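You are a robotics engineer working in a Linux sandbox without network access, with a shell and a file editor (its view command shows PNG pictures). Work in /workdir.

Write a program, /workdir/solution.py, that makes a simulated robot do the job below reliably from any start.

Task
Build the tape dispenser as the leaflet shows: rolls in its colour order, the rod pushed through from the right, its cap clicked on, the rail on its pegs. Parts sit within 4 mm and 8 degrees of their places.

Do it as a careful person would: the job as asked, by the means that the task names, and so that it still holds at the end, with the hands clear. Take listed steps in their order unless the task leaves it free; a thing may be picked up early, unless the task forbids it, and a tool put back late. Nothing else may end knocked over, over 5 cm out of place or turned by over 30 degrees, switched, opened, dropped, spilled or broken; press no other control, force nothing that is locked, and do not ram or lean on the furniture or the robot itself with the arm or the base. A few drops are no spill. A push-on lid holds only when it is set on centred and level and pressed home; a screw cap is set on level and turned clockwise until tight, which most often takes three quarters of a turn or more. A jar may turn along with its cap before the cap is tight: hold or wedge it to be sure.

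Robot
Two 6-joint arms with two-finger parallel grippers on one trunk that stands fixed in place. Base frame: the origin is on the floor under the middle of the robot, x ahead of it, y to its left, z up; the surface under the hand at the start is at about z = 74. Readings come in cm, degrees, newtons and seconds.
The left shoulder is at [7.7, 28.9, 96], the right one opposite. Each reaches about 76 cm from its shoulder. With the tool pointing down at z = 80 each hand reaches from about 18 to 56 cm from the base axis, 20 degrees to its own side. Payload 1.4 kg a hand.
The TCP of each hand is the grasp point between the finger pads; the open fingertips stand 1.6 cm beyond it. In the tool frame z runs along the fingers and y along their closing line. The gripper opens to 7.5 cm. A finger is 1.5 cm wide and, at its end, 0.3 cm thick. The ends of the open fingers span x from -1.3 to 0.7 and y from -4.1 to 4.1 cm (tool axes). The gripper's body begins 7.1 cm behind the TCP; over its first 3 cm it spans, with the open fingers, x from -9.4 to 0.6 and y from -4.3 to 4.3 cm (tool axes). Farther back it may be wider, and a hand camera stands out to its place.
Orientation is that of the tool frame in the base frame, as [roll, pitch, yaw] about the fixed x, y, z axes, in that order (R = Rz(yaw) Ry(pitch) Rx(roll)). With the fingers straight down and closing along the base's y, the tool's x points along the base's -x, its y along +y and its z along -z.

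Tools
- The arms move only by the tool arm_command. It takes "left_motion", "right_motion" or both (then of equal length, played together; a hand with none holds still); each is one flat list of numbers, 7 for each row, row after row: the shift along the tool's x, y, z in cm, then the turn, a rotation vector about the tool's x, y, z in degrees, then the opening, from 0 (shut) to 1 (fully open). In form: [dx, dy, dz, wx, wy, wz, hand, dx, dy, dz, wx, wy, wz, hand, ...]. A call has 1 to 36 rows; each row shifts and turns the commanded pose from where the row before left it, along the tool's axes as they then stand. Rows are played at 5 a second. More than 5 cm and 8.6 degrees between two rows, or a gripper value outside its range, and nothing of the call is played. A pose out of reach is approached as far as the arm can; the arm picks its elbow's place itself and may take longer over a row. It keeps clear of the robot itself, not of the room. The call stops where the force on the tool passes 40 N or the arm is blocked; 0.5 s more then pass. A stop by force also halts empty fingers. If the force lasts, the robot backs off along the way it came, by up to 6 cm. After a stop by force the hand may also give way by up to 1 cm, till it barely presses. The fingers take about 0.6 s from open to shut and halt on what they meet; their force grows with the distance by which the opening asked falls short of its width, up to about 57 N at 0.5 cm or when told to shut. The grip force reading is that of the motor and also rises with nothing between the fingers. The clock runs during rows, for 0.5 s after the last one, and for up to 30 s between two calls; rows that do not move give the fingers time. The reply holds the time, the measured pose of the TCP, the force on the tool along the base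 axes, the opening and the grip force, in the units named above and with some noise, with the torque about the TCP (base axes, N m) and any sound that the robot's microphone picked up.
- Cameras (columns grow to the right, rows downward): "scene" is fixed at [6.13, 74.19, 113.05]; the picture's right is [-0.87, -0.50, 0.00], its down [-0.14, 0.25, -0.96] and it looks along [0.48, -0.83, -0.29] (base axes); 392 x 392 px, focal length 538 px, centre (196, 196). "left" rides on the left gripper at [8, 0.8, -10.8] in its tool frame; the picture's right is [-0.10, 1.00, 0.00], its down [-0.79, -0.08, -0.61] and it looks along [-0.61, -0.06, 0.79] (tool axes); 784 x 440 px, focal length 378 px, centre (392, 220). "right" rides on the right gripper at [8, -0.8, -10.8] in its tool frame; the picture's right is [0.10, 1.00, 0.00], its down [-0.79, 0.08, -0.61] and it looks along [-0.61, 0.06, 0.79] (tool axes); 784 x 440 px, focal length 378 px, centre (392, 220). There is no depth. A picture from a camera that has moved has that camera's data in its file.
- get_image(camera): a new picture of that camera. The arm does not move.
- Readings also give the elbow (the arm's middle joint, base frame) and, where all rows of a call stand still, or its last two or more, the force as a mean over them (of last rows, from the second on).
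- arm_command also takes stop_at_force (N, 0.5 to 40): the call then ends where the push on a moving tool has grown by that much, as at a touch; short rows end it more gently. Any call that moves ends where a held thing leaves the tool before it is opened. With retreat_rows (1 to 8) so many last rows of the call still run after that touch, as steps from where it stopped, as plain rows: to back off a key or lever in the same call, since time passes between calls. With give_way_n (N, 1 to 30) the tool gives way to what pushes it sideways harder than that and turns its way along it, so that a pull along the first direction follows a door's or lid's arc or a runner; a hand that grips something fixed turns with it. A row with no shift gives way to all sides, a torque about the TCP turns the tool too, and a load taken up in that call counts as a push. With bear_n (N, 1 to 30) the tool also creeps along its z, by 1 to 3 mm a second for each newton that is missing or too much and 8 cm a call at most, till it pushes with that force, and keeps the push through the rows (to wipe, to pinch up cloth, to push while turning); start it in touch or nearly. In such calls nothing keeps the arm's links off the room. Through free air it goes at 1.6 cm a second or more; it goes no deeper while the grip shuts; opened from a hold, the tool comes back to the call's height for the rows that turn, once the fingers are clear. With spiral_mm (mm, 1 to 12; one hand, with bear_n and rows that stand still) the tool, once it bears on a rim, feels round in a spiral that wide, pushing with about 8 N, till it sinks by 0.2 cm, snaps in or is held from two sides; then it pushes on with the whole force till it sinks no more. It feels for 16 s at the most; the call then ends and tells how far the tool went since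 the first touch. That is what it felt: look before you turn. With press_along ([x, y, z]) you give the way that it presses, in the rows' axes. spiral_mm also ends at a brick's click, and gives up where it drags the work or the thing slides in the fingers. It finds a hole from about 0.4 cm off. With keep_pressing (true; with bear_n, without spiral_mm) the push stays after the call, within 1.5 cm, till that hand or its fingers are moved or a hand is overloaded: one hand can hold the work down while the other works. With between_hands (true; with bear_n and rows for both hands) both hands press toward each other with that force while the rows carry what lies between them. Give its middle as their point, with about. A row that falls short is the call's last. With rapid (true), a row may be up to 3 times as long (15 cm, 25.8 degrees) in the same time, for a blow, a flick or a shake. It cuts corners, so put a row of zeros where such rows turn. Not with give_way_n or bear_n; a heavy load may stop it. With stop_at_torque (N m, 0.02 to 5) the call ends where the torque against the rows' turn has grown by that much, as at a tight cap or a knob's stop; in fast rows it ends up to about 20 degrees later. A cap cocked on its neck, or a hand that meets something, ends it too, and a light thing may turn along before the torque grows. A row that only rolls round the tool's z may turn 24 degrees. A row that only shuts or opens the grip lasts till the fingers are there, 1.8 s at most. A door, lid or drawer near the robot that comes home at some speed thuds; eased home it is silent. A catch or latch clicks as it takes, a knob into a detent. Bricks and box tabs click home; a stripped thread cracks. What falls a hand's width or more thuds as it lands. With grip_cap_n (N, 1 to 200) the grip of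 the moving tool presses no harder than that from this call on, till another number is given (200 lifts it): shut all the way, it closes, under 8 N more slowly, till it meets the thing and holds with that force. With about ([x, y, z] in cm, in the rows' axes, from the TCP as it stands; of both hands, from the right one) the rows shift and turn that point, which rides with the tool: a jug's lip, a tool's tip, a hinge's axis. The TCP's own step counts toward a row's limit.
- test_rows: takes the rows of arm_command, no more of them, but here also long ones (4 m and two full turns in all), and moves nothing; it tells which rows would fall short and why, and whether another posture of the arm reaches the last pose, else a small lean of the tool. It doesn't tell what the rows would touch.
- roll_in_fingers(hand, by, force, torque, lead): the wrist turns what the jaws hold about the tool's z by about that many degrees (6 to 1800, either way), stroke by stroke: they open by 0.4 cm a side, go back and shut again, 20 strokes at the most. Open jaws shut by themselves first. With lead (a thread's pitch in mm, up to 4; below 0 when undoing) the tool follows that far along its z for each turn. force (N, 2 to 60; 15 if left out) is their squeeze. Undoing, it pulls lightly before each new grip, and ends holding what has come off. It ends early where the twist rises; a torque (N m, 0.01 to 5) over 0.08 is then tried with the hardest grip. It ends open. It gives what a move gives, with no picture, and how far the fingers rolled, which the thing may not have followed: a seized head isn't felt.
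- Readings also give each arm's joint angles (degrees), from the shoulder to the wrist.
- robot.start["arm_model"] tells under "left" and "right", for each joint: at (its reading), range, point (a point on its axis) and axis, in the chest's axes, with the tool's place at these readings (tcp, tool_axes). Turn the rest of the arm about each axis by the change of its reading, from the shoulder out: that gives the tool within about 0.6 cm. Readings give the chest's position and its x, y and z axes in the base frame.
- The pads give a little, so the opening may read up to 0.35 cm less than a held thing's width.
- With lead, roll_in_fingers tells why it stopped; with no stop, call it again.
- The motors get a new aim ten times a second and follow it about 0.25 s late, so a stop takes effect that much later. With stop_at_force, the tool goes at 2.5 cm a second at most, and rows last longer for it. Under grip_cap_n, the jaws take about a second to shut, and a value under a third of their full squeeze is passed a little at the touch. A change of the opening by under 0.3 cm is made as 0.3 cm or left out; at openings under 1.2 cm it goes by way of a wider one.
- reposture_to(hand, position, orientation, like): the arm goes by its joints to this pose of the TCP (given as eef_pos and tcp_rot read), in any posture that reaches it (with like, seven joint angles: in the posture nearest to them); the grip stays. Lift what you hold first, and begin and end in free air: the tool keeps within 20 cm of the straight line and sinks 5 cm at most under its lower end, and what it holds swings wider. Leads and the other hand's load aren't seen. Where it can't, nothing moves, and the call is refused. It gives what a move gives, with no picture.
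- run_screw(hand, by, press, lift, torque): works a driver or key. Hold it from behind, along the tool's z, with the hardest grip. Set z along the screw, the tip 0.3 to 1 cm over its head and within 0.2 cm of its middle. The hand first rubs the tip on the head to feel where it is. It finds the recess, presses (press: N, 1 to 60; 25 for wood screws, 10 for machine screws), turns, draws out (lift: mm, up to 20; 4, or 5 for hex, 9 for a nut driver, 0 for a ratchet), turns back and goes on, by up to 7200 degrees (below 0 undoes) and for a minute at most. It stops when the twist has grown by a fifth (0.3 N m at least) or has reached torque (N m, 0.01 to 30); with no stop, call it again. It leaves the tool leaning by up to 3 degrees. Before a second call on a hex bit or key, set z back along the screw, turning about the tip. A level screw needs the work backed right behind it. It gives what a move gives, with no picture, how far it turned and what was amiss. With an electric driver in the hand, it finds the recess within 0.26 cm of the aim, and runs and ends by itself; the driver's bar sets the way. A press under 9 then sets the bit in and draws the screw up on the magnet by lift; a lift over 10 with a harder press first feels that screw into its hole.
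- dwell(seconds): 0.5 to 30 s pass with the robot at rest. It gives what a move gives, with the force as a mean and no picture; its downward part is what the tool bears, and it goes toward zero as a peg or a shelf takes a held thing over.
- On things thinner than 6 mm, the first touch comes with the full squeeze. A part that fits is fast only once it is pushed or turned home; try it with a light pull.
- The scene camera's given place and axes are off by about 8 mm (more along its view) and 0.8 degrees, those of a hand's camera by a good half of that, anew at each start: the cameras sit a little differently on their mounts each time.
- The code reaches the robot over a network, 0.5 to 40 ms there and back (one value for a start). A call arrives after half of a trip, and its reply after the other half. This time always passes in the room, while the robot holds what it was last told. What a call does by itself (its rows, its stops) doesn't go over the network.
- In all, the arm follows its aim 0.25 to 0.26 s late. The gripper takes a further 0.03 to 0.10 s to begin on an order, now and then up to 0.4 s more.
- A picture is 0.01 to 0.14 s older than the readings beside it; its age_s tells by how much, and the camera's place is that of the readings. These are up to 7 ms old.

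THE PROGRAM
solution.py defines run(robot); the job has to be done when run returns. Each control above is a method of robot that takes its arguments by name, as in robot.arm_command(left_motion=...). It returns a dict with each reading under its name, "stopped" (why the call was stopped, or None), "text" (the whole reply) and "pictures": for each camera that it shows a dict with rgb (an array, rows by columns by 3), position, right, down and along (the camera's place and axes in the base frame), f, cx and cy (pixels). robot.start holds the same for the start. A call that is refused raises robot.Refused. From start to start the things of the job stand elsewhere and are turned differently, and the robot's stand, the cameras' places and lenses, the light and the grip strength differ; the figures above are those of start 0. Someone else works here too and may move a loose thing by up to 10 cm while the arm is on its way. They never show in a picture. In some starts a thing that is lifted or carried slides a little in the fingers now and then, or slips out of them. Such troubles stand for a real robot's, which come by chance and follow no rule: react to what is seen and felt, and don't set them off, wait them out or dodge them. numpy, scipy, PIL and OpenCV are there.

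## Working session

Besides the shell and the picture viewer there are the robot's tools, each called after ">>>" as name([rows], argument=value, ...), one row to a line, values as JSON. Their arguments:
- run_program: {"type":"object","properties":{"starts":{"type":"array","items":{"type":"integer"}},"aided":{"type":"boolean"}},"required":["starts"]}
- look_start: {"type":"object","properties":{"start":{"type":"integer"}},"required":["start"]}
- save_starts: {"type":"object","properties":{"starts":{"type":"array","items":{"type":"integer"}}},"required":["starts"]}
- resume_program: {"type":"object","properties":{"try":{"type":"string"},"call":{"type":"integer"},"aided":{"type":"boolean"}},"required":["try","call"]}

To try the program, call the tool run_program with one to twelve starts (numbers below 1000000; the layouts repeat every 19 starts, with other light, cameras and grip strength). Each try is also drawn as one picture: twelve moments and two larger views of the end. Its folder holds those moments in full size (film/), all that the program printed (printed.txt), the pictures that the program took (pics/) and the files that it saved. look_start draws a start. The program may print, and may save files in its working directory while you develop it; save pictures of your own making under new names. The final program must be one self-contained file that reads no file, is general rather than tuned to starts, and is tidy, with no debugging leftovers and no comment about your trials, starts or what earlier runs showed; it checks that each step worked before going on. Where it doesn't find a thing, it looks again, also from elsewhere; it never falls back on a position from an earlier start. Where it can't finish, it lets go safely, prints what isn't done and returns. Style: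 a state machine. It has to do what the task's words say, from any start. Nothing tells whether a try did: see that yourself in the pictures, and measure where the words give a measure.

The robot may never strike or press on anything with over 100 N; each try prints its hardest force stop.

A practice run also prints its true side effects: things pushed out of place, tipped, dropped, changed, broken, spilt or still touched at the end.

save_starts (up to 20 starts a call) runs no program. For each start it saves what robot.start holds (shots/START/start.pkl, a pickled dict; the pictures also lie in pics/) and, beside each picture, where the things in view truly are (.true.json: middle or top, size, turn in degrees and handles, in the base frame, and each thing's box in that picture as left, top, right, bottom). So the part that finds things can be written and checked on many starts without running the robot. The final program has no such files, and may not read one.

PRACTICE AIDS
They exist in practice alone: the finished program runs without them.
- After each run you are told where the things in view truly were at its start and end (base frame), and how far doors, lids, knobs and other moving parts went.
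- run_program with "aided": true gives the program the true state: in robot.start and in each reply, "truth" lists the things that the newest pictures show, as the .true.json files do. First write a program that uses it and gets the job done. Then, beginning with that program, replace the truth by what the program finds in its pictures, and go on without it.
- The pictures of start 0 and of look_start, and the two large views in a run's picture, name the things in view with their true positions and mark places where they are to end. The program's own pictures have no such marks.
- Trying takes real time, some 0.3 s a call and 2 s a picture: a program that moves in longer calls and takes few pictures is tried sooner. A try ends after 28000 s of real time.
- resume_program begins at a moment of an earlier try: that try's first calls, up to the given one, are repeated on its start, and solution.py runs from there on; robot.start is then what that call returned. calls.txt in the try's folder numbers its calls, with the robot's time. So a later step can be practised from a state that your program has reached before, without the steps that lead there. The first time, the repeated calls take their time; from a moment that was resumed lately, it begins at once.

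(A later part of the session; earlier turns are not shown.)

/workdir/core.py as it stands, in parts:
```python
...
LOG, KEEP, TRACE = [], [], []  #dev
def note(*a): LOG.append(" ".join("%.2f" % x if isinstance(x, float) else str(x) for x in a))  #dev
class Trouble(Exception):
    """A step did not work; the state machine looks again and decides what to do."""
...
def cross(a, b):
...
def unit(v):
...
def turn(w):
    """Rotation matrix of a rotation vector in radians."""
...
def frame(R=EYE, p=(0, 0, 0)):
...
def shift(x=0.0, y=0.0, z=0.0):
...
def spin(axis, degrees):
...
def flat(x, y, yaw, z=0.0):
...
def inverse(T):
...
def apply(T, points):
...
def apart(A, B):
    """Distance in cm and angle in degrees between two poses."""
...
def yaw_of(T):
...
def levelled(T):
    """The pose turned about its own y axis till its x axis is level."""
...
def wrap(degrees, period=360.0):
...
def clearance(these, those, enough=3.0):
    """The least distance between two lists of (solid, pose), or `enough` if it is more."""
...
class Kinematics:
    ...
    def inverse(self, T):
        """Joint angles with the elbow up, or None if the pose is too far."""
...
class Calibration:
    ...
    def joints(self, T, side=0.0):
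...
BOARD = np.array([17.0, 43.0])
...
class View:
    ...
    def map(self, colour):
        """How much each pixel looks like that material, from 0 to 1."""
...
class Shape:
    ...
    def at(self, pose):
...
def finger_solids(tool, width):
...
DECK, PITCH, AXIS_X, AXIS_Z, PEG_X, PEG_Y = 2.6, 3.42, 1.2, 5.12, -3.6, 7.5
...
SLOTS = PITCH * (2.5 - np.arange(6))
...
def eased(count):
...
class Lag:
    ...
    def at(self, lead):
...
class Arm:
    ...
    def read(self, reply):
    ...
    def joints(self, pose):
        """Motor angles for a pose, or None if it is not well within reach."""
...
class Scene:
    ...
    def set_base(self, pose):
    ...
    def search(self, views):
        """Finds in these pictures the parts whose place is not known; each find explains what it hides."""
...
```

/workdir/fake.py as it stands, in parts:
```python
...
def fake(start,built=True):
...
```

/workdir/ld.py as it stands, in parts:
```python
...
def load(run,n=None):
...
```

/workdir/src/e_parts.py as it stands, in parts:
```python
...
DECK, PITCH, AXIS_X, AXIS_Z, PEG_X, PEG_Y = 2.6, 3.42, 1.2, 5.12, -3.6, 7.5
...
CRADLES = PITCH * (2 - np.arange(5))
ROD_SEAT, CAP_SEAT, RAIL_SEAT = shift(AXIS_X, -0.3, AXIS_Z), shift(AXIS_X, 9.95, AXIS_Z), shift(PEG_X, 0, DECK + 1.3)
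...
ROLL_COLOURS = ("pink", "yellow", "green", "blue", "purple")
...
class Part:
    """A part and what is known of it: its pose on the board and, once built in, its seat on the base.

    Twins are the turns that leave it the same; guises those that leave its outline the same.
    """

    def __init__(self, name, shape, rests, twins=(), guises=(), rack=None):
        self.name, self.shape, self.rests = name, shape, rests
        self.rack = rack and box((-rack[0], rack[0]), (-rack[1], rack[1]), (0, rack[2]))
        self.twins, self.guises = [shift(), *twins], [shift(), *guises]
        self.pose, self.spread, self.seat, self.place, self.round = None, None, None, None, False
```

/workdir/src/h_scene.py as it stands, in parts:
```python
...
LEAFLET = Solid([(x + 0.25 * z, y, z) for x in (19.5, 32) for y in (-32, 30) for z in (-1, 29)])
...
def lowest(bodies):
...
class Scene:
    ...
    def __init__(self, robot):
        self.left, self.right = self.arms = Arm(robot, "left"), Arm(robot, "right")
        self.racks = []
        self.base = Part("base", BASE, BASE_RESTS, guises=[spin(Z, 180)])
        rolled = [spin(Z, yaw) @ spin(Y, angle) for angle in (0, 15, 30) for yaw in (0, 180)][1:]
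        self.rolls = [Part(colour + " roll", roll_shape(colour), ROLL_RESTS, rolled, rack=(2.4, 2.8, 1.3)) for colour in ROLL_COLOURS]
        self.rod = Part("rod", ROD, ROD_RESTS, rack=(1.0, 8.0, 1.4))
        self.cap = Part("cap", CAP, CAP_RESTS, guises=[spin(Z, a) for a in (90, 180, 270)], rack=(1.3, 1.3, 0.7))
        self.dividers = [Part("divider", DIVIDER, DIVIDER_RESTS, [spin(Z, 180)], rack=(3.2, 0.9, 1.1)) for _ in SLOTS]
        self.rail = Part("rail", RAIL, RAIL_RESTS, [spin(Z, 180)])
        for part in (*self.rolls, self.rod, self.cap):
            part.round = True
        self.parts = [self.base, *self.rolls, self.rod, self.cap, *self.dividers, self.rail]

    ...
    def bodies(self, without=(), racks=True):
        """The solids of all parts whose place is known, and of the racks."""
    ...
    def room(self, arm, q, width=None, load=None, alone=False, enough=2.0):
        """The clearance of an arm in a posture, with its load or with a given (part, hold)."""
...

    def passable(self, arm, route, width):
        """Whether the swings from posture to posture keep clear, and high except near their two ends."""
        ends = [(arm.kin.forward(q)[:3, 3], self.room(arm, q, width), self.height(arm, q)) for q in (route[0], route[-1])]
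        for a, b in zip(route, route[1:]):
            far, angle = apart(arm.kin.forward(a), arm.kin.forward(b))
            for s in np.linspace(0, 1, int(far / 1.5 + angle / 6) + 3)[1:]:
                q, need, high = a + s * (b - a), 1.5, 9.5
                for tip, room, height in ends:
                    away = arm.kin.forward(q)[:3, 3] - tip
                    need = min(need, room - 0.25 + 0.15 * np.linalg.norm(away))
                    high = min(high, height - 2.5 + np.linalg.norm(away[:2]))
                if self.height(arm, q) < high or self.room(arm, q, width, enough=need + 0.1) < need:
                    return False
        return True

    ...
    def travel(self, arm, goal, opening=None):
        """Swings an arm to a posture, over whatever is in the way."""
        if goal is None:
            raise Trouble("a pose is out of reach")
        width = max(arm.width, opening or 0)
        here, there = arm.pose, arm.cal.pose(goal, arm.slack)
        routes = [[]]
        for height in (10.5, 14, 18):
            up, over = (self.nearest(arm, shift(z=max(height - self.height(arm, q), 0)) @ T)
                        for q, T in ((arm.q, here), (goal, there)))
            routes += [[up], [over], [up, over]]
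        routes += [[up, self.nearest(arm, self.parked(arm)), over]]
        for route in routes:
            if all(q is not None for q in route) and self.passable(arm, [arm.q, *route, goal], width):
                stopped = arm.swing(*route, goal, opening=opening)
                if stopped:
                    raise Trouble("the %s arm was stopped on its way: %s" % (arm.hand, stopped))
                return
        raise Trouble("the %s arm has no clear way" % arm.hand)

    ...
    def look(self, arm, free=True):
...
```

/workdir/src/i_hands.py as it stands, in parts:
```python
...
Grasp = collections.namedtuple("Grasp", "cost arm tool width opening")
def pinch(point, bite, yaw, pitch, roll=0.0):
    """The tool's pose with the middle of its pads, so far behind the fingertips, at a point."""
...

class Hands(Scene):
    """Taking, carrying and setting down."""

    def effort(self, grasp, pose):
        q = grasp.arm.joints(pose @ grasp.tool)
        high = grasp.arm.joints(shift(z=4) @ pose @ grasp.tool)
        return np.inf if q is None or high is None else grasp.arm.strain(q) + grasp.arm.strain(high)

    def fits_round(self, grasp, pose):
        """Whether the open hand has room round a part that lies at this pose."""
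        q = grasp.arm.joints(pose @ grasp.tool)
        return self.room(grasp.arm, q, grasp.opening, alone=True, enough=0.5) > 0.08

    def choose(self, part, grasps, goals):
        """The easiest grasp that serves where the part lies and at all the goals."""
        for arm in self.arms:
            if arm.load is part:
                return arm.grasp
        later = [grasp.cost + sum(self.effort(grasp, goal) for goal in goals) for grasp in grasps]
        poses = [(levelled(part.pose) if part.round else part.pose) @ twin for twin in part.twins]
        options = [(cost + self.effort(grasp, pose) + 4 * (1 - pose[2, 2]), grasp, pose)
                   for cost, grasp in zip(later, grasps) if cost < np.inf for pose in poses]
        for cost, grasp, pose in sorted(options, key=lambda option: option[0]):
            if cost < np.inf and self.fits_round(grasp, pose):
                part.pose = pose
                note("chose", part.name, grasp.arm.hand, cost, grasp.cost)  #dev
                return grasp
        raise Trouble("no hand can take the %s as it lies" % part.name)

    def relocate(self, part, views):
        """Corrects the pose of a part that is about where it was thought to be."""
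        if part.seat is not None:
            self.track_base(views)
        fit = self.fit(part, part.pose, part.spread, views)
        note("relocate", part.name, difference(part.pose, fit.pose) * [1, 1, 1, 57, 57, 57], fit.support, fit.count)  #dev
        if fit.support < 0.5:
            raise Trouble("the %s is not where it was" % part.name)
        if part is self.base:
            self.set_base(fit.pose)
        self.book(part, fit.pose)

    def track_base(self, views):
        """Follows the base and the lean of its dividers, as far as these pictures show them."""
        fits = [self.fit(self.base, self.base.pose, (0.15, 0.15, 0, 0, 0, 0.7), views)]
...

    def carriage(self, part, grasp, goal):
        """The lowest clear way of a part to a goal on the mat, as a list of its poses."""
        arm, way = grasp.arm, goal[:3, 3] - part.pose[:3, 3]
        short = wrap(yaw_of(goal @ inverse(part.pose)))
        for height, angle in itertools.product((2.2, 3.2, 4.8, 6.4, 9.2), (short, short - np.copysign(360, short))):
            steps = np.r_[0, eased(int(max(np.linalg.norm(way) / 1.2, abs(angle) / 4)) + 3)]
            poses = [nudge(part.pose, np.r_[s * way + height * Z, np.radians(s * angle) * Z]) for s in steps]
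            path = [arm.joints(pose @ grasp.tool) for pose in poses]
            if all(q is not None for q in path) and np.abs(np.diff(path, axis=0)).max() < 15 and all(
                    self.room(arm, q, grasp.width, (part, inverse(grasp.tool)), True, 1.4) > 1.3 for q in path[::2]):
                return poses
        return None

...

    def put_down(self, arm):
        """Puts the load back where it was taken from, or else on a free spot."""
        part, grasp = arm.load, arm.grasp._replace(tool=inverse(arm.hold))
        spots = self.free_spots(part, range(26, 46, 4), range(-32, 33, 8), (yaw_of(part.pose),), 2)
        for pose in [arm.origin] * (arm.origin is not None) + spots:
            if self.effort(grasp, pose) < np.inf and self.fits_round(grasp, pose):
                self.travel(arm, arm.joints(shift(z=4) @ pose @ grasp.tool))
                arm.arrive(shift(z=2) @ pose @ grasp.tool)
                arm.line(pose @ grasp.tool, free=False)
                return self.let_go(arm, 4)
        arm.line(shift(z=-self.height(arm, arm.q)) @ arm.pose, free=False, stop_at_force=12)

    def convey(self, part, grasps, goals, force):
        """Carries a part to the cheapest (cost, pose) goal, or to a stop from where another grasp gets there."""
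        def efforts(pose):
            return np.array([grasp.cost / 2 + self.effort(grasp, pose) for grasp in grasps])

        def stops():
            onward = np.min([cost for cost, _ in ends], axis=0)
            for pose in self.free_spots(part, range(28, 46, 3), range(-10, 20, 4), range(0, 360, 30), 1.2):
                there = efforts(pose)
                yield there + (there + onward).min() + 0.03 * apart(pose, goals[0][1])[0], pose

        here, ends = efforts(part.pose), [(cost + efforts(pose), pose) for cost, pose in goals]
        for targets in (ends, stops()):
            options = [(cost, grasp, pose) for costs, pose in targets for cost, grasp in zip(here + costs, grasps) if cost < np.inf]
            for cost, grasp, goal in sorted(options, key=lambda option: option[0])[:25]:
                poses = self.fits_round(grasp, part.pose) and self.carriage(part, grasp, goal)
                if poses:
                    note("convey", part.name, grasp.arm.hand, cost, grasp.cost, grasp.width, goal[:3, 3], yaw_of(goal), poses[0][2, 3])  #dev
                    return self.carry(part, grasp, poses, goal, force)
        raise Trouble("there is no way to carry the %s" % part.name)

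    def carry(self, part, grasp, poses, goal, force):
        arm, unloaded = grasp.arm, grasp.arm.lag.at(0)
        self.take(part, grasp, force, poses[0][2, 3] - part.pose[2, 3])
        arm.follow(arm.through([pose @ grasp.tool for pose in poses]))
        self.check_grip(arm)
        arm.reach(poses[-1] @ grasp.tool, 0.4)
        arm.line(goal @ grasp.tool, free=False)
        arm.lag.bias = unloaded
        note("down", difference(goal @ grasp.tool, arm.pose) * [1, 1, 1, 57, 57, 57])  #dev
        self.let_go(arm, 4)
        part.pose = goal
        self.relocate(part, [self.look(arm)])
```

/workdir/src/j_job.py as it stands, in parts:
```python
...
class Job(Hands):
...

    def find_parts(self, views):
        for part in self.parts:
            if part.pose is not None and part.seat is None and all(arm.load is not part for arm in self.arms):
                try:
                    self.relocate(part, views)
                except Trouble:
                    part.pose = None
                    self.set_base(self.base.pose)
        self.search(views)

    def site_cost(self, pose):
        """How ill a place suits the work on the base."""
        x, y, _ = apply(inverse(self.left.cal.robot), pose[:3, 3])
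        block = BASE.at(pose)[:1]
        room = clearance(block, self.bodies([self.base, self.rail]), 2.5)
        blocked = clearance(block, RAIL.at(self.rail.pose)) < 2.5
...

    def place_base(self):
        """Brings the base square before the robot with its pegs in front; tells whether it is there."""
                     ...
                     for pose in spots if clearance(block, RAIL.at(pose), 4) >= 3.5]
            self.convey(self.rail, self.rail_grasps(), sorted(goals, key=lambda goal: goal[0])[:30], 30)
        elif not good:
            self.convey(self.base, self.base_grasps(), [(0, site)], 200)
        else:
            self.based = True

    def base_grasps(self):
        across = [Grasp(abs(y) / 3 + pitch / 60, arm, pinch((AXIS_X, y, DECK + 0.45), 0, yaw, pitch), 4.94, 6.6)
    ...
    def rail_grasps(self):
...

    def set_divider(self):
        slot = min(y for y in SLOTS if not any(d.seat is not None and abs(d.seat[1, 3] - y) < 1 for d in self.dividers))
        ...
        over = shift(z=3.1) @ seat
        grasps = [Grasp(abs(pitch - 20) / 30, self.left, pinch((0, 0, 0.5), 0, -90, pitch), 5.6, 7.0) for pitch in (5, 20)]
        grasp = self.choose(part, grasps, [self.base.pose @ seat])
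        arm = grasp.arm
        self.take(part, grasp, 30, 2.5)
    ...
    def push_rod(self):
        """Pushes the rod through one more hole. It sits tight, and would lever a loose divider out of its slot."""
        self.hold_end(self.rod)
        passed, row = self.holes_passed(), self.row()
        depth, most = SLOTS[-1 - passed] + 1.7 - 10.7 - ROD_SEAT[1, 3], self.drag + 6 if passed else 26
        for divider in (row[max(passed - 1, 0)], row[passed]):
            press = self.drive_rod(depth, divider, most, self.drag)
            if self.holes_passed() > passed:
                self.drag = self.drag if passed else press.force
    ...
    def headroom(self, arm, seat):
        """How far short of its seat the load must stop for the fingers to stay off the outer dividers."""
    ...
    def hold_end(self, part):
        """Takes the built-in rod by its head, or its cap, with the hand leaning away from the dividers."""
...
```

```bash
cd /workdir; cp -r src src_bak1; python3 - <<'E'
s=open('src/h_scene.py').read()
s=s.replace('''    def passable(self, arm, route, width):''','''    def passable(self, arm, route, width, margin):''')
s=s.replace('q, need, high = a + s * (b - a), 1.5, 9.5','q, need, high = a + s * (b - a), margin, 9.5')
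s=s.replace('''        for route in routes:
            if all(q is not None for q in route) and self.passable(arm, [arm.q, *route, goal], width):''','''        for margin, route in itertools.product((1.5, 0.8), routes):
            if all(q is not None for q in route) and self.passable(arm, [arm.q, *route, goal], width, margin):''')
s=s.replace('''rolled, rack=(2.4, 2.8, 1.3)) for colour in ROLL_COLOURS]''','''rolled, rack=(2.4, 2.8, 1.3), laid=1)
                      for colour in ROLL_COLOURS]''')
s=s.replace('''rack=(1.0, 8.0, 1.4))''','''rack=(1.0, 8.0, 1.4), laid=1)''')
s=s.replace('''rack=(3.2, 0.9, 1.1)) for _''','''rack=(3.2, 0.9, 1.1), laid=2) for _''')
open('src/h_scene.py','w').write(s)

s=open('src/e_parts.py').read()
s=s.replace('''    Twins are the turns that leave it the same; guises those that leave its outline the same.
''','''    Twins are the turns that leave it the same; guises those that leave its outline the same.
    `laid` tells in which of its rests it is put on the bare mat.
''')
s=s.replace('''guises=(), rack=None):
        self.name, self.shape, self.rests = name, shape, rests
''','''guises=(), rack=None, laid=0):
        self.name, self.shape, self.rests, self.laid = name, shape, rests, rests[laid]
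''')
s=s.rstrip()+'''

    def alike(self):
        """The poses that it may as well be said to have."""
        if self.round and abs(self.pose[2, 1]) > 0.7:
            return [self.pose @ spin(Y, angle) for angle in range(0, 360, 30)]
        return [(levelled(self.pose) if self.round else self.pose) @ twin for twin in self.twins]


'''
open('src/e_parts.py','w').write(s)

s=open('src/i_hands.py').read()
old=s[s.index('    def effort('):s.index('    def relocate(')]
new='''    def effort(self, grasp, pose):
        """How awkward it is to hold a part at this pose, and a little over it."""
        tool = pose @ grasp.tool
        postures = [grasp.arm.joints(shift(z=z) @ tool) for z in (0, 4) if tool[2, 2] < -0.5]
        return sum(map(grasp.arm.strain, postures)) if postures and all(q is not None for q in postures) else np.inf

    def fits_round(self, grasp, pose):
        """Whether the open hand has room round a part that lies at this pose."""
        q = grasp.arm.joints(pose @ grasp.tool)
        return self.room(grasp.arm, q, grasp.opening, alone=True, enough=0.5) > 0.08

    def approach(self, grasp, poses):
        """The easiest of the poses at which a hand can take a part like that, and its cost."""
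        options = [(self.effort(grasp, pose) + 4 * (1 - pose[2, 2]), pose) for pose in poses]
        return next((option for option in sorted(options, key=first) if option[0] < np.inf and self.fits_round(grasp, option[1])),
                    (np.inf, None))

    def choose(self, part, grasps, goals):
        """The easiest grasp that serves where the part lies and at all the goals; failing one, it is laid down anew."""
        for arm in self.arms:
            if arm.load is part:
                return arm.grasp
        grasps = [grasp._replace(cost=grasp.cost + sum(self.effort(grasp, goal) for goal in goals)) for grasp in grasps]
        grasps = [grasp for grasp in grasps if grasp.cost < np.inf]
        for _ in range(3 if grasps else 0):
            cost, pose, grasp = min(((*self.approach(grasp, part.alike()), grasp) for grasp in grasps),
                                    key=lambda option: option[0] + option[2].cost)
            if pose is not None:
                part.pose = pose
                note("chose", part.name, grasp.arm.hand, cost, grasp.cost)  #dev
                return grasp
            spots = self.free_spots(part, range(28, 44, 3), range(-24, 31, 6), range(0, 360, 30), 2)
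            spots = [(min(grasp.cost + self.effort(grasp, spot) for grasp in grasps) + 0.02 * apart(spot, part.pose)[0], spot)
                     for spot in spots]
            good = (goal for goal in sorted(spots, key=first) if any(self.approach(grasp, goal[1:])[0] < np.inf for grasp in grasps))
            self.convey(part, self.handles(part), list(itertools.islice(good, 30)), 15)
        raise Trouble("no hand can take the %s as it lies" % part.name)

    def handles(self, part):
        """All the grasps by which a loose part can be moved about or tipped over."""
        if part is self.base:
            kinds = [(abs(y) / 3, (AXIS_X, y, DECK + 0.45), 90, (0, 20, 35), 4.94, 6.6) for y in CRADLES[1:4]]
            kinds += [(1.5, (-0.4, 0, DECK + 0.45), 0, (0, 20, 35), 2.5, 3.0)]
        elif part is self.rail:
            kinds = [(0, (0, 0, 0), 90, (-10, 10, 30), 1.4, 3.2)]
        elif part is self.rod:
            kinds = [(0, (0, -3, -0.6), 90, (0, 20), 1.0, 3.0)]
        elif part is self.cap:
            kinds = [(0, (0, 0, -0.4), 90, (10,), 2.4, 4.0), (0.5, (0, 0, 0), 90, (-40, 50), 2.4, 4.0)]
        elif part in self.rolls:
            kinds = [(0, (0, 0, 1.35), 0, (0, 20), 2.5, 4.2), (0.5, (0, 0, 0), 90, (-40, 50), 4.4, 6.2)]
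        else:
            kinds = [(0, (0, 0.1 * side, 0), 90, (90 * side,), 5.6, 7.2) for side in (1, -1)]
        return [Grasp(cost + abs(wrap(pitch, 90)) / 60, arm, pinch(point, 0, yaw - turned, pitch), width, opening)
                for cost, point, yaw, pitches, width, opening in kinds
                for arm in self.arms for turned in (0, 180) for pitch in pitches]

'''
s=s.replace(old,new)
old=s[s.index('    def carriage('):s.index('    def put_down(')]
new='''    def carriage(self, part, grasp, start, goal):
        """The lowest clear way of a part to a goal on the mat, as a list of its poses."""
        arm, way, up = grasp.arm, goal[:3, 3] - start[:3, 3], start[:3, :3] @ goal[2, :3]
        tilt = unit(cross(up, Z)) * np.arccos(min(up[2], 1))
        short = wrap(yaw_of(goal @ inverse(frame(turn(tilt)) @ start)))
        for height, angle in itertools.product((2.2, 3.2, 4.8, 6.4, 9.2), (short, short - np.copysign(360, short))):
            steps = eased(int(max(np.linalg.norm(way) / 1.2, (abs(angle) + np.degrees(np.linalg.norm(tilt))) / 4)) + 3)
            poses = [frame(turn(np.radians(s * angle) * Z) @ turn(s * tilt) @ start[:3, :3], start[:3, 3] + s * way + height * Z)
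                     for s in (0, *steps)]
            path = [arm.joints(pose @ grasp.tool) for pose in poses]
            if all(q is not None for q in path) and np.abs(np.diff(path, axis=0)).max() < 15 and all(
                    self.room(arm, q, grasp.width, (part, inverse(grasp.tool)), True, 1.4) > 1.3 for q in path[::2]):
                return poses
        return None

    def free_spots(self, part, xs, ys, yaws, gap, rest=None):
        """Poses on the bare mat with so much room round them."""
        rest = frame((part.laid[0] if rest is None else rest)[:3, :3])
        rest[2, 3] = -lowest(part.shape.at(rest))
        poses = [self.spot(x, y, yaw) @ rest for x, y, yaw in itertools.product(xs, ys, yaws)]
        others = self.bodies([part]) + [(LEAFLET, np.eye(4))]
        return [pose for pose in poses if (np.abs(apply(pose, part.shape.points)[:, :2]) < BOARD + 0.5 - 4 * part.round).all()
                and clearance(part.shape.at(pose)[:1 + part.round], others, gap) >= gap]

'''
s=s.replace(old,new)
old=s[s.index('    def convey('):s.index('    def carry(')]
new='''    def convey(self, part, grasps, goals, force):
        """Carries a part to the cheapest (cost, pose) goal, or to a stop from where another grasp gets there."""
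        def stops():
            onward = np.min([costs for costs, _ in ends], axis=0)
            for pose in self.free_spots(part, range(28, 46, 3), range(-10, 20, 4), range(0, 360, 30), 1.2, part.alike()[0]):
                there = efforts(pose)
                yield there + (there + onward).min() + 0.03 * apart(pose, goals[0][1])[0], pose

        def efforts(pose):
            return np.array([grasp.cost / 2 + self.effort(grasp, pose) for grasp in grasps])

        starts, ends = [self.approach(grasp, part.alike()) for grasp in grasps], [(cost + efforts(pose), pose) for cost, pose in goals]
        for targets in (ends, stops()) if goals else ():
            options = [(before + cost + grasp.cost / 2, grasp, start, goal)
                       for costs, goal in targets for cost, grasp, (before, start) in zip(costs, grasps, starts)]
            for cost, grasp, start, goal in sorted(options, key=first)[:25]:
                poses = cost < np.inf and self.fits_round(grasp, goal) and self.carriage(part, grasp, start, goal)
                if poses:
                    note("convey", part.name, grasp.arm.hand, cost, grasp.cost, grasp.width, goal[:3, 3], yaw_of(goal), poses[0][2, 3])  #dev
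                    part.pose = start
                    return self.carry(part, grasp, poses, goal, force)
        raise Trouble("there is no way to carry the %s" % part.name)

'''
s=s.replace(old,new)
s=s.replace('''        part.pose = goal
        self.relocate(part, [self.look(arm)])''','''        part.pose, part.spread = goal, max(part.rests[::-1], key=lambda rest: np.abs(rest[0][2, :3] @ goal[2, :3]).round(1))[2]
        self.relocate(part, [self.look(arm)])''')
s=s.replace('''class Hands(Scene):''','''def first(option):
    return option[0]


class Hands(Scene):''')
open('src/i_hands.py','w').write(s)

s=open('src/j_job.py').read()
old=s[s.index('    def base_grasps('):s.index('    def set_divider(')]
s=s.replace(old,'')
s=s.replace('self.convey(self.rail, self.rail_grasps(), sorted(goals, key=lambda goal: goal[0])[:30], 30)','self.convey(self.rail, self.handles(self.rail), sorted(goals, key=first)[:30], 30)')
s=s.replace('self.base_grasps()','self.handles(self.base)')
s=s.replace('''        self.hold_end(self.rod)
        grasps = [Grasp((32 - pitch) / 20, self.left, pinch((0, 0.35, pitch / 100 - 0.44), 0, -90, pitch), 2.4, 4.0)
                  for pitch in (10, 20, 26, 32)]
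        grasp = self.choose(self.cap, grasps, [self.base.pose @ CAP_SEAT])
        arm, before = grasp.arm, shift(y=2.4)
''','''        grasps = [Grasp(abs(36 - pitch) / 20, self.left, pinch((0, 0.35, pitch / 100 - 0.5), 0, -90, pitch), 2.4, 4.0)
                  for pitch in (32, 36)]
        grasp = self.choose(self.cap, grasps, [self.base.pose @ CAP_SEAT])
        arm, before = grasp.arm, shift(y=2.4)
        self.hold_end(self.rod)
''')
open('src/j_job.py','w').write(s)
E
python3 build.py xdev.py; cat > t1.py <<'E'
from fake import *
from ld import load
import time
J=load('049_start21',536)
for pitch in (26,32,36,40,45):
    a=J.left;a.hold=inverse(pinch((0,0.35,pitch/100-0.5),0,-90,pitch));a.width=2.3;print(pitch,J.headroom(a,CAP_SEAT))
a.width=0
class Done(Exception): pass
def carry(part,grasp,poses,goal,force): print(core.LOG[-1]);part.pose=goal
J.carry=carry
g=lambda:[Grasp(abs(36 - pitch) / 20, J.left, pinch((0, 0.35, pitch / 100 - 0.5), 0, -90, pitch), 2.4, 4.0) for pitch in (32, 36)]
t=time.time();J.choose(J.cap,g(),[J.base.pose@CAP_SEAT]);print(core.LOG[-1],time.time()-t)
for P in (flat(7,2,0,1.1)@spin(X,-90),flat(7,3,0,1.1)@spin(X,90),flat(-5,20,130,1.2),flat(0,10,200,1.2)):
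    J.cap.pose=P;t=time.time()
    try: J.choose(J.cap,g(),[J.base.pose@CAP_SEAT]);print(core.LOG[-1],time.time()-t)
    except Trouble as e: print(e,time.time()-t)
E
python3 t1.py
```

```text
26 0.4
32 0.0
36 0.0
40 0.0
45 0.0
convey cap left 0.43 0.17 2.40 [ 0.73 10.97  1.2 ] -0.00 3.61
chose cap left 0.00 0.00 0.6405863761901855
convey cap left 5.36 1.17 2.40 [ 3.73 11.01  1.2 ] 150.00 3.30
chose cap left 0.00 0.00 0.8262588977813721
convey cap left 5.21 1.17 2.40 [6.82 5.06 1.2 ] -0.00 3.30
chose cap left 0.00 0.00 0.8533754348754883
convey cap left 1.29 1.17 2.40 [ 0.64 16.97  1.2 ] 30.00 6.00
chose cap left 0.00 0.00 0.7479336261749268
convey cap left 0.30 0.17 2.40 [ 6.73 11.05  1.2 ] -0.00 3.40
chose cap left 0.00 0.00 0.7512824535369873
```

```bash
cd /workdir; python3 - <<'E'
s=open('src/i_hands.py').read()
old=s[s.index('    def handles('):s.index('    def relocate(')]
new='''    def handles(self, part):
        """All the grasps by which a loose part can be moved about or tipped over."""
        def either_way(cost, point, yaw, pitches, width, opening):
            return [Grasp(cost + abs(pitch) / 60, arm, pinch(point, 0, yaw + turned, pitch), width, opening)
                    for arm in self.arms for turned in (0, 180) for pitch in pitches]

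        if part is self.base:
            across = [grasp for y in CRADLES[1:4] for grasp in either_way(abs(y) / 3, (AXIS_X, y, DECK + 0.45), 90, (0, 20, 35), 4.94, 6.6)]
            return across + either_way(1.5, (-0.4, 0, DECK + 0.45), 0, (0, 20, 35), 2.5, 3.0)
        if part is self.rail:
            return either_way(0, (0, 0, 0), 90, (-10, 10, 30), 1.4, 3.2)
        if part is self.rod:
            return either_way(0, (0, -3, -0.6), 90, (0, 20), 1.0, 3.0)
        if part is self.cap:
            return either_way(0, (0, 0, -0.4), 90, (10,), 2.4, 4.0) + either_way(0, (0, 0, 0), 90, (-40, 50), 2.4, 4.0)
        if part in self.rolls:
            return either_way(0, (0, 0, 1.35), 0, (0, 20), 2.5, 4.2) + either_way(0, (0, 0, 0), 90, (-40, 50), 4.4, 6.2)
        return [grasp._replace(tool=spin(X, -90) @ grasp.tool) for grasp in either_way(0, (0, 0, -0.13), 90, (0,), 5.6, 7.2)]

'''
s=s.replace(old,new)
s=s.replace('''            for pose in self.free_spots(part, range(28, 46, 3), range(-10, 20, 4), range(0, 360, 30), 1.2, part.alike()[0]):''',
'''            for pose in self.free_spots(part, range(28, 46, 3), range(-10, 20, 4), range(0, 360, 30), 1.2, min(starts, key=first)[1]):''')
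open('src/i_hands.py','w').write(s)
s=open('src/j_job.py').read()
old=s[s.index('    def find_parts('):s.index('    def site_cost(')]
new='''    def find_parts(self, views):
        """Checks that the loose parts are where they were, and searches for those that are not."""
        for part in self.parts:
            loose = part.seat is None or part is self.cap and not self.clicked
            if loose and part.pose is not None and all(arm.load is not part for arm in self.arms):
                try:
                    self.relocate(part, views)
                except Trouble:
                    part.pose = part.seat = None
                    self.set_base(self.base.pose)
        self.search(views)

'''
s=s.replace(old,new)
s=s.replace('''5.6, 7.0) for pitch in (5, 20)]
''','''5.6, 7.0) for pitch in (5, 20)]
        grasps += [Grasp(9, self.left, pinch((0, 0.2, 1), 0, -90, 52), 5.6, 7.2)]   # for one that lies flat
''')
open('src/j_job.py','w').write(s)
E
python3 build.py xdev.py; cat > t1.py <<'E'
from fake import *
import time
def carry(part,grasp,poses,goal,force):
    print('  ',core.LOG[-1]);part.pose=goal
    if part is J.base: J.set_base(goal)
for s in (0,2,7,14,17):
    J=fake(s,False);J.carry=carry;t=time.time();print(s)
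    for _ in range(5):
        if not J.based: J.place_base()
    print(J.based,time.time()-t)
J=fake(1);J.carry=carry
class Done(Exception): pass
def take(*a): print('  ',core.LOG[-1]);raise Done
J.take=take
for p in J.rolls+J.dividers[2:]: p.seat=None
for i,p in enumerate(J.dividers[2:]): p.pose=flat(8,26.5+4*i,0,3.7)
for i,p in enumerate(J.rolls): p.pose=flat(-5.55,-16-5.6*i,0,2.4)
for yaw in range(0,360,60):
  for sg in (90,-90):
    J.dividers[2].pose=flat(-1,17,yaw,.25)@spin(X,sg);t=time.time();print('flat',yaw,sg)
    try: J.set_divider()
    except Done: pass
    except Trouble as e: print(e)
E
python3 t1.py
```

```text
0
   convey rail left 0.97 0.17 1.40 [-10.66  30.99   1.3 ] 180.00 6.10
   convey base right 0.58 0.58 4.94 [-9.08  6.96  0.  ] -5.00 3.20
True 0.7229681015014648
2
   convey base left 0.00 0.00 4.94 [  5.  -10.6   0. ] -5.00 2.20
True 0.2830038070678711
7
   convey rail left 1.06 0.17 1.40 [-10.7  30.5   1.3] 180.00 6.10
   convey base right 0.00 0.00 4.94 [-2.7  6.5  0. ] -5.00 2.20
True 0.7541742324829102
14
   convey rail left 1.14 0.17 1.40 [-10.6  34.4   1.3] 180.00 6.10
   convey base right 0.46 0.00 4.94 [-3.6  8.4  0. ] -5.00 9.20
True 1.1831104755401611
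17
   convey rail right 0.60 0.17 1.40 [-16.31 -12.12   1.3 ] -0.00 4.50
   convey base left 0.82 0.00 4.94 [-7.93  9.74  0.  ] -5.00 2.20
True 0.7073485851287842
flat 0 90
there is no way to carry the divider
flat 0 -90
there is no way to carry the divider
flat 60 90
there is no way to carry the divider
flat 60 -90
there is no way to carry the divider
flat 120 90
there is no way to carry the divider
flat 120 -90
there is no way to carry the divider
flat 180 90
there is no way to carry the divider
flat 180 -90
there is no way to carry the divider
flat 240 90
there is no way to carry the divider
flat 240 -90
there is no way to carry the divider
flat 300 90
there is no way to carry the divider
flat 300 -90
there is no way to carry the divider
```

```bash
cd /workdir; cat > t2.py <<'E'
from fake import *
J=fake(1)
for p in J.rolls+J.dividers[2:]: p.seat=None
for i,p in enumerate(J.dividers[2:]): p.pose=flat(8,26.5+4*i,0,3.7)
for i,p in enumerate(J.rolls): p.pose=flat(-5.55,-16-5.6*i,0,2.4)
part=J.dividers[2];g=Grasp(9, J.left, pinch((0, 0.2, 1), 0, -90, 52), 5.6, 7.2)
for y in SLOTS: print(J.effort(g,J.base.pose@shift(AXIS_X,y,AXIS_Z)),J.left.cal.joints(J.base.pose@shift(AXIS_X,y,AXIS_Z)@g.tool))
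for yaw in range(0,360,60):
    part.pose=flat(-1,22,yaw,.25)@spin(X,90)
    for h in [g]+J.handles(part)[:2]:
        q=h.arm.joints(part.pose@h.tool)
        print(yaw,J.effort(h,part.pose),q is not None and J.room(h.arm,q,h.opening,alone=True),lowest(finger_solids(part.pose@h.tool,7)))
E
python3 t2.py
```

```text
0.0 [ 14.44  22.02 126.    21.34  38.79 -76.44]
0.0 [ 20.5   22.04 126.69  13.49  40.28 -67.2 ]
0.0 [ 26.26  22.99 126.12   6.99  42.33 -59.05]
0.0 [ 31.61  24.7  124.31   2.03  44.72 -52.09]
0.0 [ 36.53  27.02 121.36  -1.41  47.25 -46.23]
0.0 [ 40.99  29.84 117.34  -3.47  49.79 -41.32]
0 0.0 -4.663076223959941 0.111386188570888
0 0.20727521065707766 -1.322264374131493 0.1200000000000001
0 0.0 -1.2000022698888215 0.1200000000000001
60 inf -1.9594753498372768 0.111386188570888
60 inf False 0.1200000000000001
60 0.0 -0.5999644399254214 0.1200000000000001
120 0.047567655796271084 -4.355467434417123 0.111386188570888
120 inf False 0.1200000000000001
120 0.0 0.12003545094593515 0.1200000000000001
180 0.0 -1.0723388613548979 0.111386188570888
180 0.0 -1.2000022698888215 0.1200000000000001
180 0.20727521065707766 -1.322264374131493 0.1200000000000001
240 inf False 0.111386188570888
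240 0.0 -0.5999644399254214 0.1200000000000001
240 inf False 0.1200000000000001
300 0.0 -2.536912896399178 0.111386188570888
300 0.0 0.12003545094593515 0.1200000000000001
300 inf False 0.1200000000000001
```

>>> run_program(starts=[40,52,43,51])

```text
start 40: the program ran to its end; ended at 698 s after 307 calls; force stops 0; side effects: none; picture: runs/050_start40/film.png
truly, at the start (base frame, cm): dispenser base middle [42.5, 16.4, 76.8], turned -110.0 degrees; divider middle [40.0, 52.1, 78.5], turned -90.0 degrees; divider middle [40.0, 48.1, 78.5], turned -90.0 degrees; divider middle [40.0, 44.1, 78.5], turned -90.0 degrees; divider middle [40.0, 40.1, 78.5], turned -90.0 degrees; divider middle [40.0, 36.1, 78.5], turned -90.0 degrees; divider middle [40.0, 32.1, 78.5], turned -90.0 degrees; washi tape middle [26.4, -13.6, 77.2], turned -180.0 degrees; washi tape middle [26.4, -24.8, 77.2], turned -180.0 degrees; washi tape middle [26.4, -2.4, 77.2], turned -180.0 degrees; washi tape middle [26.4, -19.2, 77.2], turned -180.0 degrees; washi tape middle [26.4, -8.0, 77.2], turned -180.0 degrees; dispenser rod middle [44.4, -13.2, 76.2], turned -98.0 degrees; front rail middle [26.1, 11.8, 76.3], turned 60.0 degrees; end cap middle [27.0, 36.1, 76.2], turned -90.0 degrees; blue project board middle [32.0, 13.6, 75.1], turned -90.0 degrees
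truly, at the end (base frame, cm): dispenser base middle [37.0, 2.7, 76.8], turned -95.0 degrees; divider middle [43.2, 21.9, 75.0], turned -26.0 degrees; divider middle [38.5, 7.6, 80.0], turned 85.0 degrees; divider middle [38.3, 4.5, 80.0], turned 85.0 degrees; divider middle [38.0, 0.8, 80.0], turned 85.0 degrees; divider middle [37.7, -2.5, 80.0], turned 85.0 degrees; divider middle [37.4, -5.9, 80.0], turned 85.0 degrees; washi tape middle [26.4, -13.6, 77.2], turned 166.0 degrees; washi tape middle [26.4, -24.8, 77.2], turned 166.0 degrees; washi tape middle [26.4, -2.4, 77.2], turned 165.0 degrees; washi tape middle [26.4, -19.2, 77.2], turned 166.0 degrees; washi tape middle [26.4, -8.0, 77.2], turned 165.0 degrees; dispenser rod middle [44.4, -13.2, 76.2], turned -92.0 degrees; front rail middle [26.1, 11.8, 76.3], turned 60.0 degrees; end cap middle [27.0, 36.1, 76.2], turned -90.0 degrees; folded teal t-shirt middle [49.5, -48.2, 77.1], turned -89.0 degrees
survey: the divider is not to be seen
set_divider: the divider cannot be held steady over its place
set_divider: the left arm was stopped on its way: stopped in row 35 (left hand): the held thing left the tool; the commanded pose is now the measured one
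set_divider: there is no way to carry the divider
set_divider: there is no way to carry the divider
set_divider: there is no way to carry the divider
set_divider: there is no way to carry the divider
Not done: the pink roll is not built in; the yellow roll is not built in; the green roll is not built in; the blue roll is not built in; the purple roll is not built in; the rod is not built in; the cap is not built in; the divider is not built in; the rail is not built in; the rod is not home; the cap is not clicked on.

start 52: the program ran to its end; ended at 893 s after 559 calls; force stops 0; side effects: none; picture: runs/050_start52/film.png
truly, at the start (base frame, cm): dispenser base middle [43.4, -3.4, 76.8], turned 103.0 degrees; divider middle [40.6, 30.1, 78.5], turned -90.0 degrees; divider middle [40.6, 26.1, 78.5], turned -90.0 degrees; divider middle [40.6, 22.1, 78.5], turned -90.0 degrees; divider middle [40.6, 18.1, 78.5], turned -90.0 degrees; divider middle [40.6, 14.1, 78.5], turned -90.0 degrees; divider middle [40.6, 10.1, 78.5], turned -90.0 degrees; washi tape middle [27.1, -35.6, 77.2], turned -178.0 degrees; washi tape middle [27.1, -46.8, 77.2], turned -178.0 degrees; washi tape middle [27.1, -24.4, 77.2], turned -178.0 degrees; washi tape middle [27.1, -41.2, 77.2], turned -178.0 degrees; washi tape middle [27.1, -30.0, 77.2], turned -178.0 degrees; dispenser rod middle [45.1, -35.1, 76.2], turned -98.0 degrees; front rail middle [24.5, -2.9, 76.3], turned 66.0 degrees; end cap middle [27.6, 14.1, 76.2], turned -90.0 degrees; blue project board middle [32.6, -8.4, 75.1], turned -90.0 degrees
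truly, at the end (base frame, cm): dispenser base middle [29.9, 0.5, 76.8], turned -94.0 degrees; divider middle [31.8, 8.9, 80.0], turned -94.0 degrees; divider middle [31.5, 5.4, 80.0], turned -94.0 degrees; divider middle [31.3, 2.1, 80.0], turned -94.0 degrees; divider middle [31.0, -1.3, 80.0], turned -94.0 degrees; divider middle [30.8, -4.7, 80.0], turned -94.0 degrees; divider middle [30.5, -8.1, 80.0], turned -94.0 degrees; washi tape middle [31.6, 7.0, 79.8], turned -4.0 degrees; washi tape middle [31.3, 3.8, 79.8], turned -4.0 degrees; washi tape middle [31.1, 0.6, 79.8], turned -4.0 degrees; washi tape middle [30.9, -3.0, 79.8], turned -4.0 degrees; washi tape middle [30.6, -6.4, 79.8], turned -4.0 degrees; dispenser rod middle [31.2, 0.1, 79.8], turned -4.0 degrees; front rail middle [26.3, 0.7, 79.0], turned 86.0 degrees; end cap middle [32.0, 10.3, 79.8], turned -4.0 degrees; blue project board middle [32.6, -8.3, 75.1], turned -90.0 degrees
The dispenser is built.

start 43: the program ran to its end; ended at 962 s after 567 calls; force stops 0; side effects: none; picture: runs/050_start43/film.png
truly, at the start (base frame, cm): dispenser base middle [49.4, 2.8, 76.8], turned -178.0 degrees; divider middle [49.0, 33.1, 78.5], turned -89.0 degrees; divider middle [49.1, 29.1, 78.5], turned -89.0 degrees; divider middle [49.2, 25.1, 78.5], turned -89.0 degrees; divider middle [49.2, 21.1, 78.5], turned -89.0 degrees; divider middle [49.3, 17.1, 78.5], turned -89.0 degrees; divider middle [49.4, 13.1, 78.5], turned -89.0 degrees; washi tape middle [36.8, -32.9, 77.2], turned -175.0 degrees; washi tape middle [37.0, -44.0, 77.2], turned -175.0 degrees; washi tape middle [36.6, -21.7, 77.2], turned -175.0 degrees; washi tape middle [36.9, -38.4, 77.2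], turned -175.0 degrees; washi tape middle [36.7, -27.3, 77.2], turned -175.0 degrees; dispenser rod middle [54.8, -32.0, 76.2], turned -94.0 degrees; front rail middle [32.9, -9.7, 76.3], turned -89.0 degrees; end cap middle [36.3, 16.8, 76.2], turned -89.0 degrees; blue project board middle [41.7, -5.5, 75.1], turned -89.0 degrees
truly, at the end (base frame, cm): dispenser base middle [30.5, 2.7, 76.8], turned -93.0 degrees; divider middle [32.3, 11.1, 80.0], turned 87.0 degrees; divider middle [32.0, 7.7, 80.0], turned -93.0 degrees; divider middle [31.8, 4.3, 80.0], turned -93.0 degrees; divider middle [31.6, 0.9, 80.0], turned -93.0 degrees; divider middle [31.4, -2.5, 80.0], turned -93.0 degrees; divider middle [31.2, -5.7, 80.0], turned -93.0 degrees; washi tape middle [32.1, 9.2, 79.8], turned -3.0 degrees; washi tape middle [31.9, 6.0, 79.8], turned -3.0 degrees; washi tape middle [31.7, 2.8, 79.8], turned 177.0 degrees; washi tape middle [31.5, -0.6, 79.8], turned 177.0 degrees; washi tape middle [31.3, -4.0, 79.8], turned 177.0 degrees; dispenser rod middle [31.8, 2.4, 79.8], turned -3.0 degrees; front rail middle [26.9, 2.9, 79.0], turned -93.0 degrees; end cap middle [32.5, 12.6, 79.8], turned -3.0 degrees; blue project board middle [41.8, -5.5, 75.1], turned -89.0 degrees
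Not done: the blue roll is not seen to sit in its place; the purple roll is not seen to sit in its place.

start 51: the program ran to its end; ended at 912 s after 541 calls; force stops 0; side effects: none; picture: runs/050_start51/film.png
truly, at the start (base frame, cm): dispenser base middle [34.2, 10.3, 76.8], turned 125.0 degrees; divider middle [38.5, 48.8, 78.5], turned -90.0 degrees; divider middle [38.6, 44.8, 78.5], turned -90.0 degrees; divider middle [38.6, 40.8, 78.5], turned -90.0 degrees; divider middle [38.6, 36.8, 78.5], turned -90.0 degrees; divider middle [38.6, 32.8, 78.5], turned -90.0 degrees; divider middle [38.6, 28.8, 78.5], turned -90.0 degrees; washi tape middle [25.1, -16.9, 77.2], turned 179.0 degrees; washi tape middle [25.1, -28.1, 77.2], turned 179.0 degrees; washi tape middle [25.1, -5.7, 77.2], turned 179.0 degrees; washi tape middle [25.1, -22.5, 77.2], turned 179.0 degrees; washi tape middle [25.1, -11.3, 77.2], turned 179.0 degrees; dispenser rod middle [43.1, -16.4, 76.2], turned -92.0 degrees; front rail middle [22.1, 11.8, 76.3], turned -90.0 degrees; end cap middle [25.6, 32.8, 76.2], turned -90.0 degrees; blue project board middle [30.6, 10.3, 75.1], turned -90.0 degrees
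truly, at the end (base frame, cm): dispenser base middle [35.9, 2.1, 76.8], turned -95.0 degrees; divider middle [37.8, 10.5, 80.0], turned 86.0 degrees; divider middle [37.5, 7.1, 80.0], turned 85.0 degrees; divider middle [37.3, 3.8, 80.0], turned 85.0 degrees; divider middle [37.0, 0.3, 80.0], turned 86.0 degrees; divider middle [36.8, -3.0, 80.0], turned -94.0 degrees; divider middle [36.5, -6.4, 80.0], turned -95.0 degrees; washi tape middle [37.7, 8.6, 79.8], turned -5.0 degrees; washi tape middle [37.4, 5.4, 79.8], turned -5.0 degrees; washi tape middle [37.1, 2.3, 79.8], turned -5.0 degrees; washi tape middle [36.9, -1.4, 79.8], turned -5.0 degrees; washi tape middle [36.6, -4.6, 79.8], turned -5.0 degrees; dispenser rod middle [37.2, 1.8, 79.8], turned -4.0 degrees; front rail middle [32.3, 2.5, 79.0], turned -95.0 degrees; end cap middle [38.0, 12.0, 79.8], turned -4.0 degrees; folded teal t-shirt middle [49.6, -48.2, 77.1], turned -89.0 degrees
Not done: the rod is not seen to sit in its place.
```

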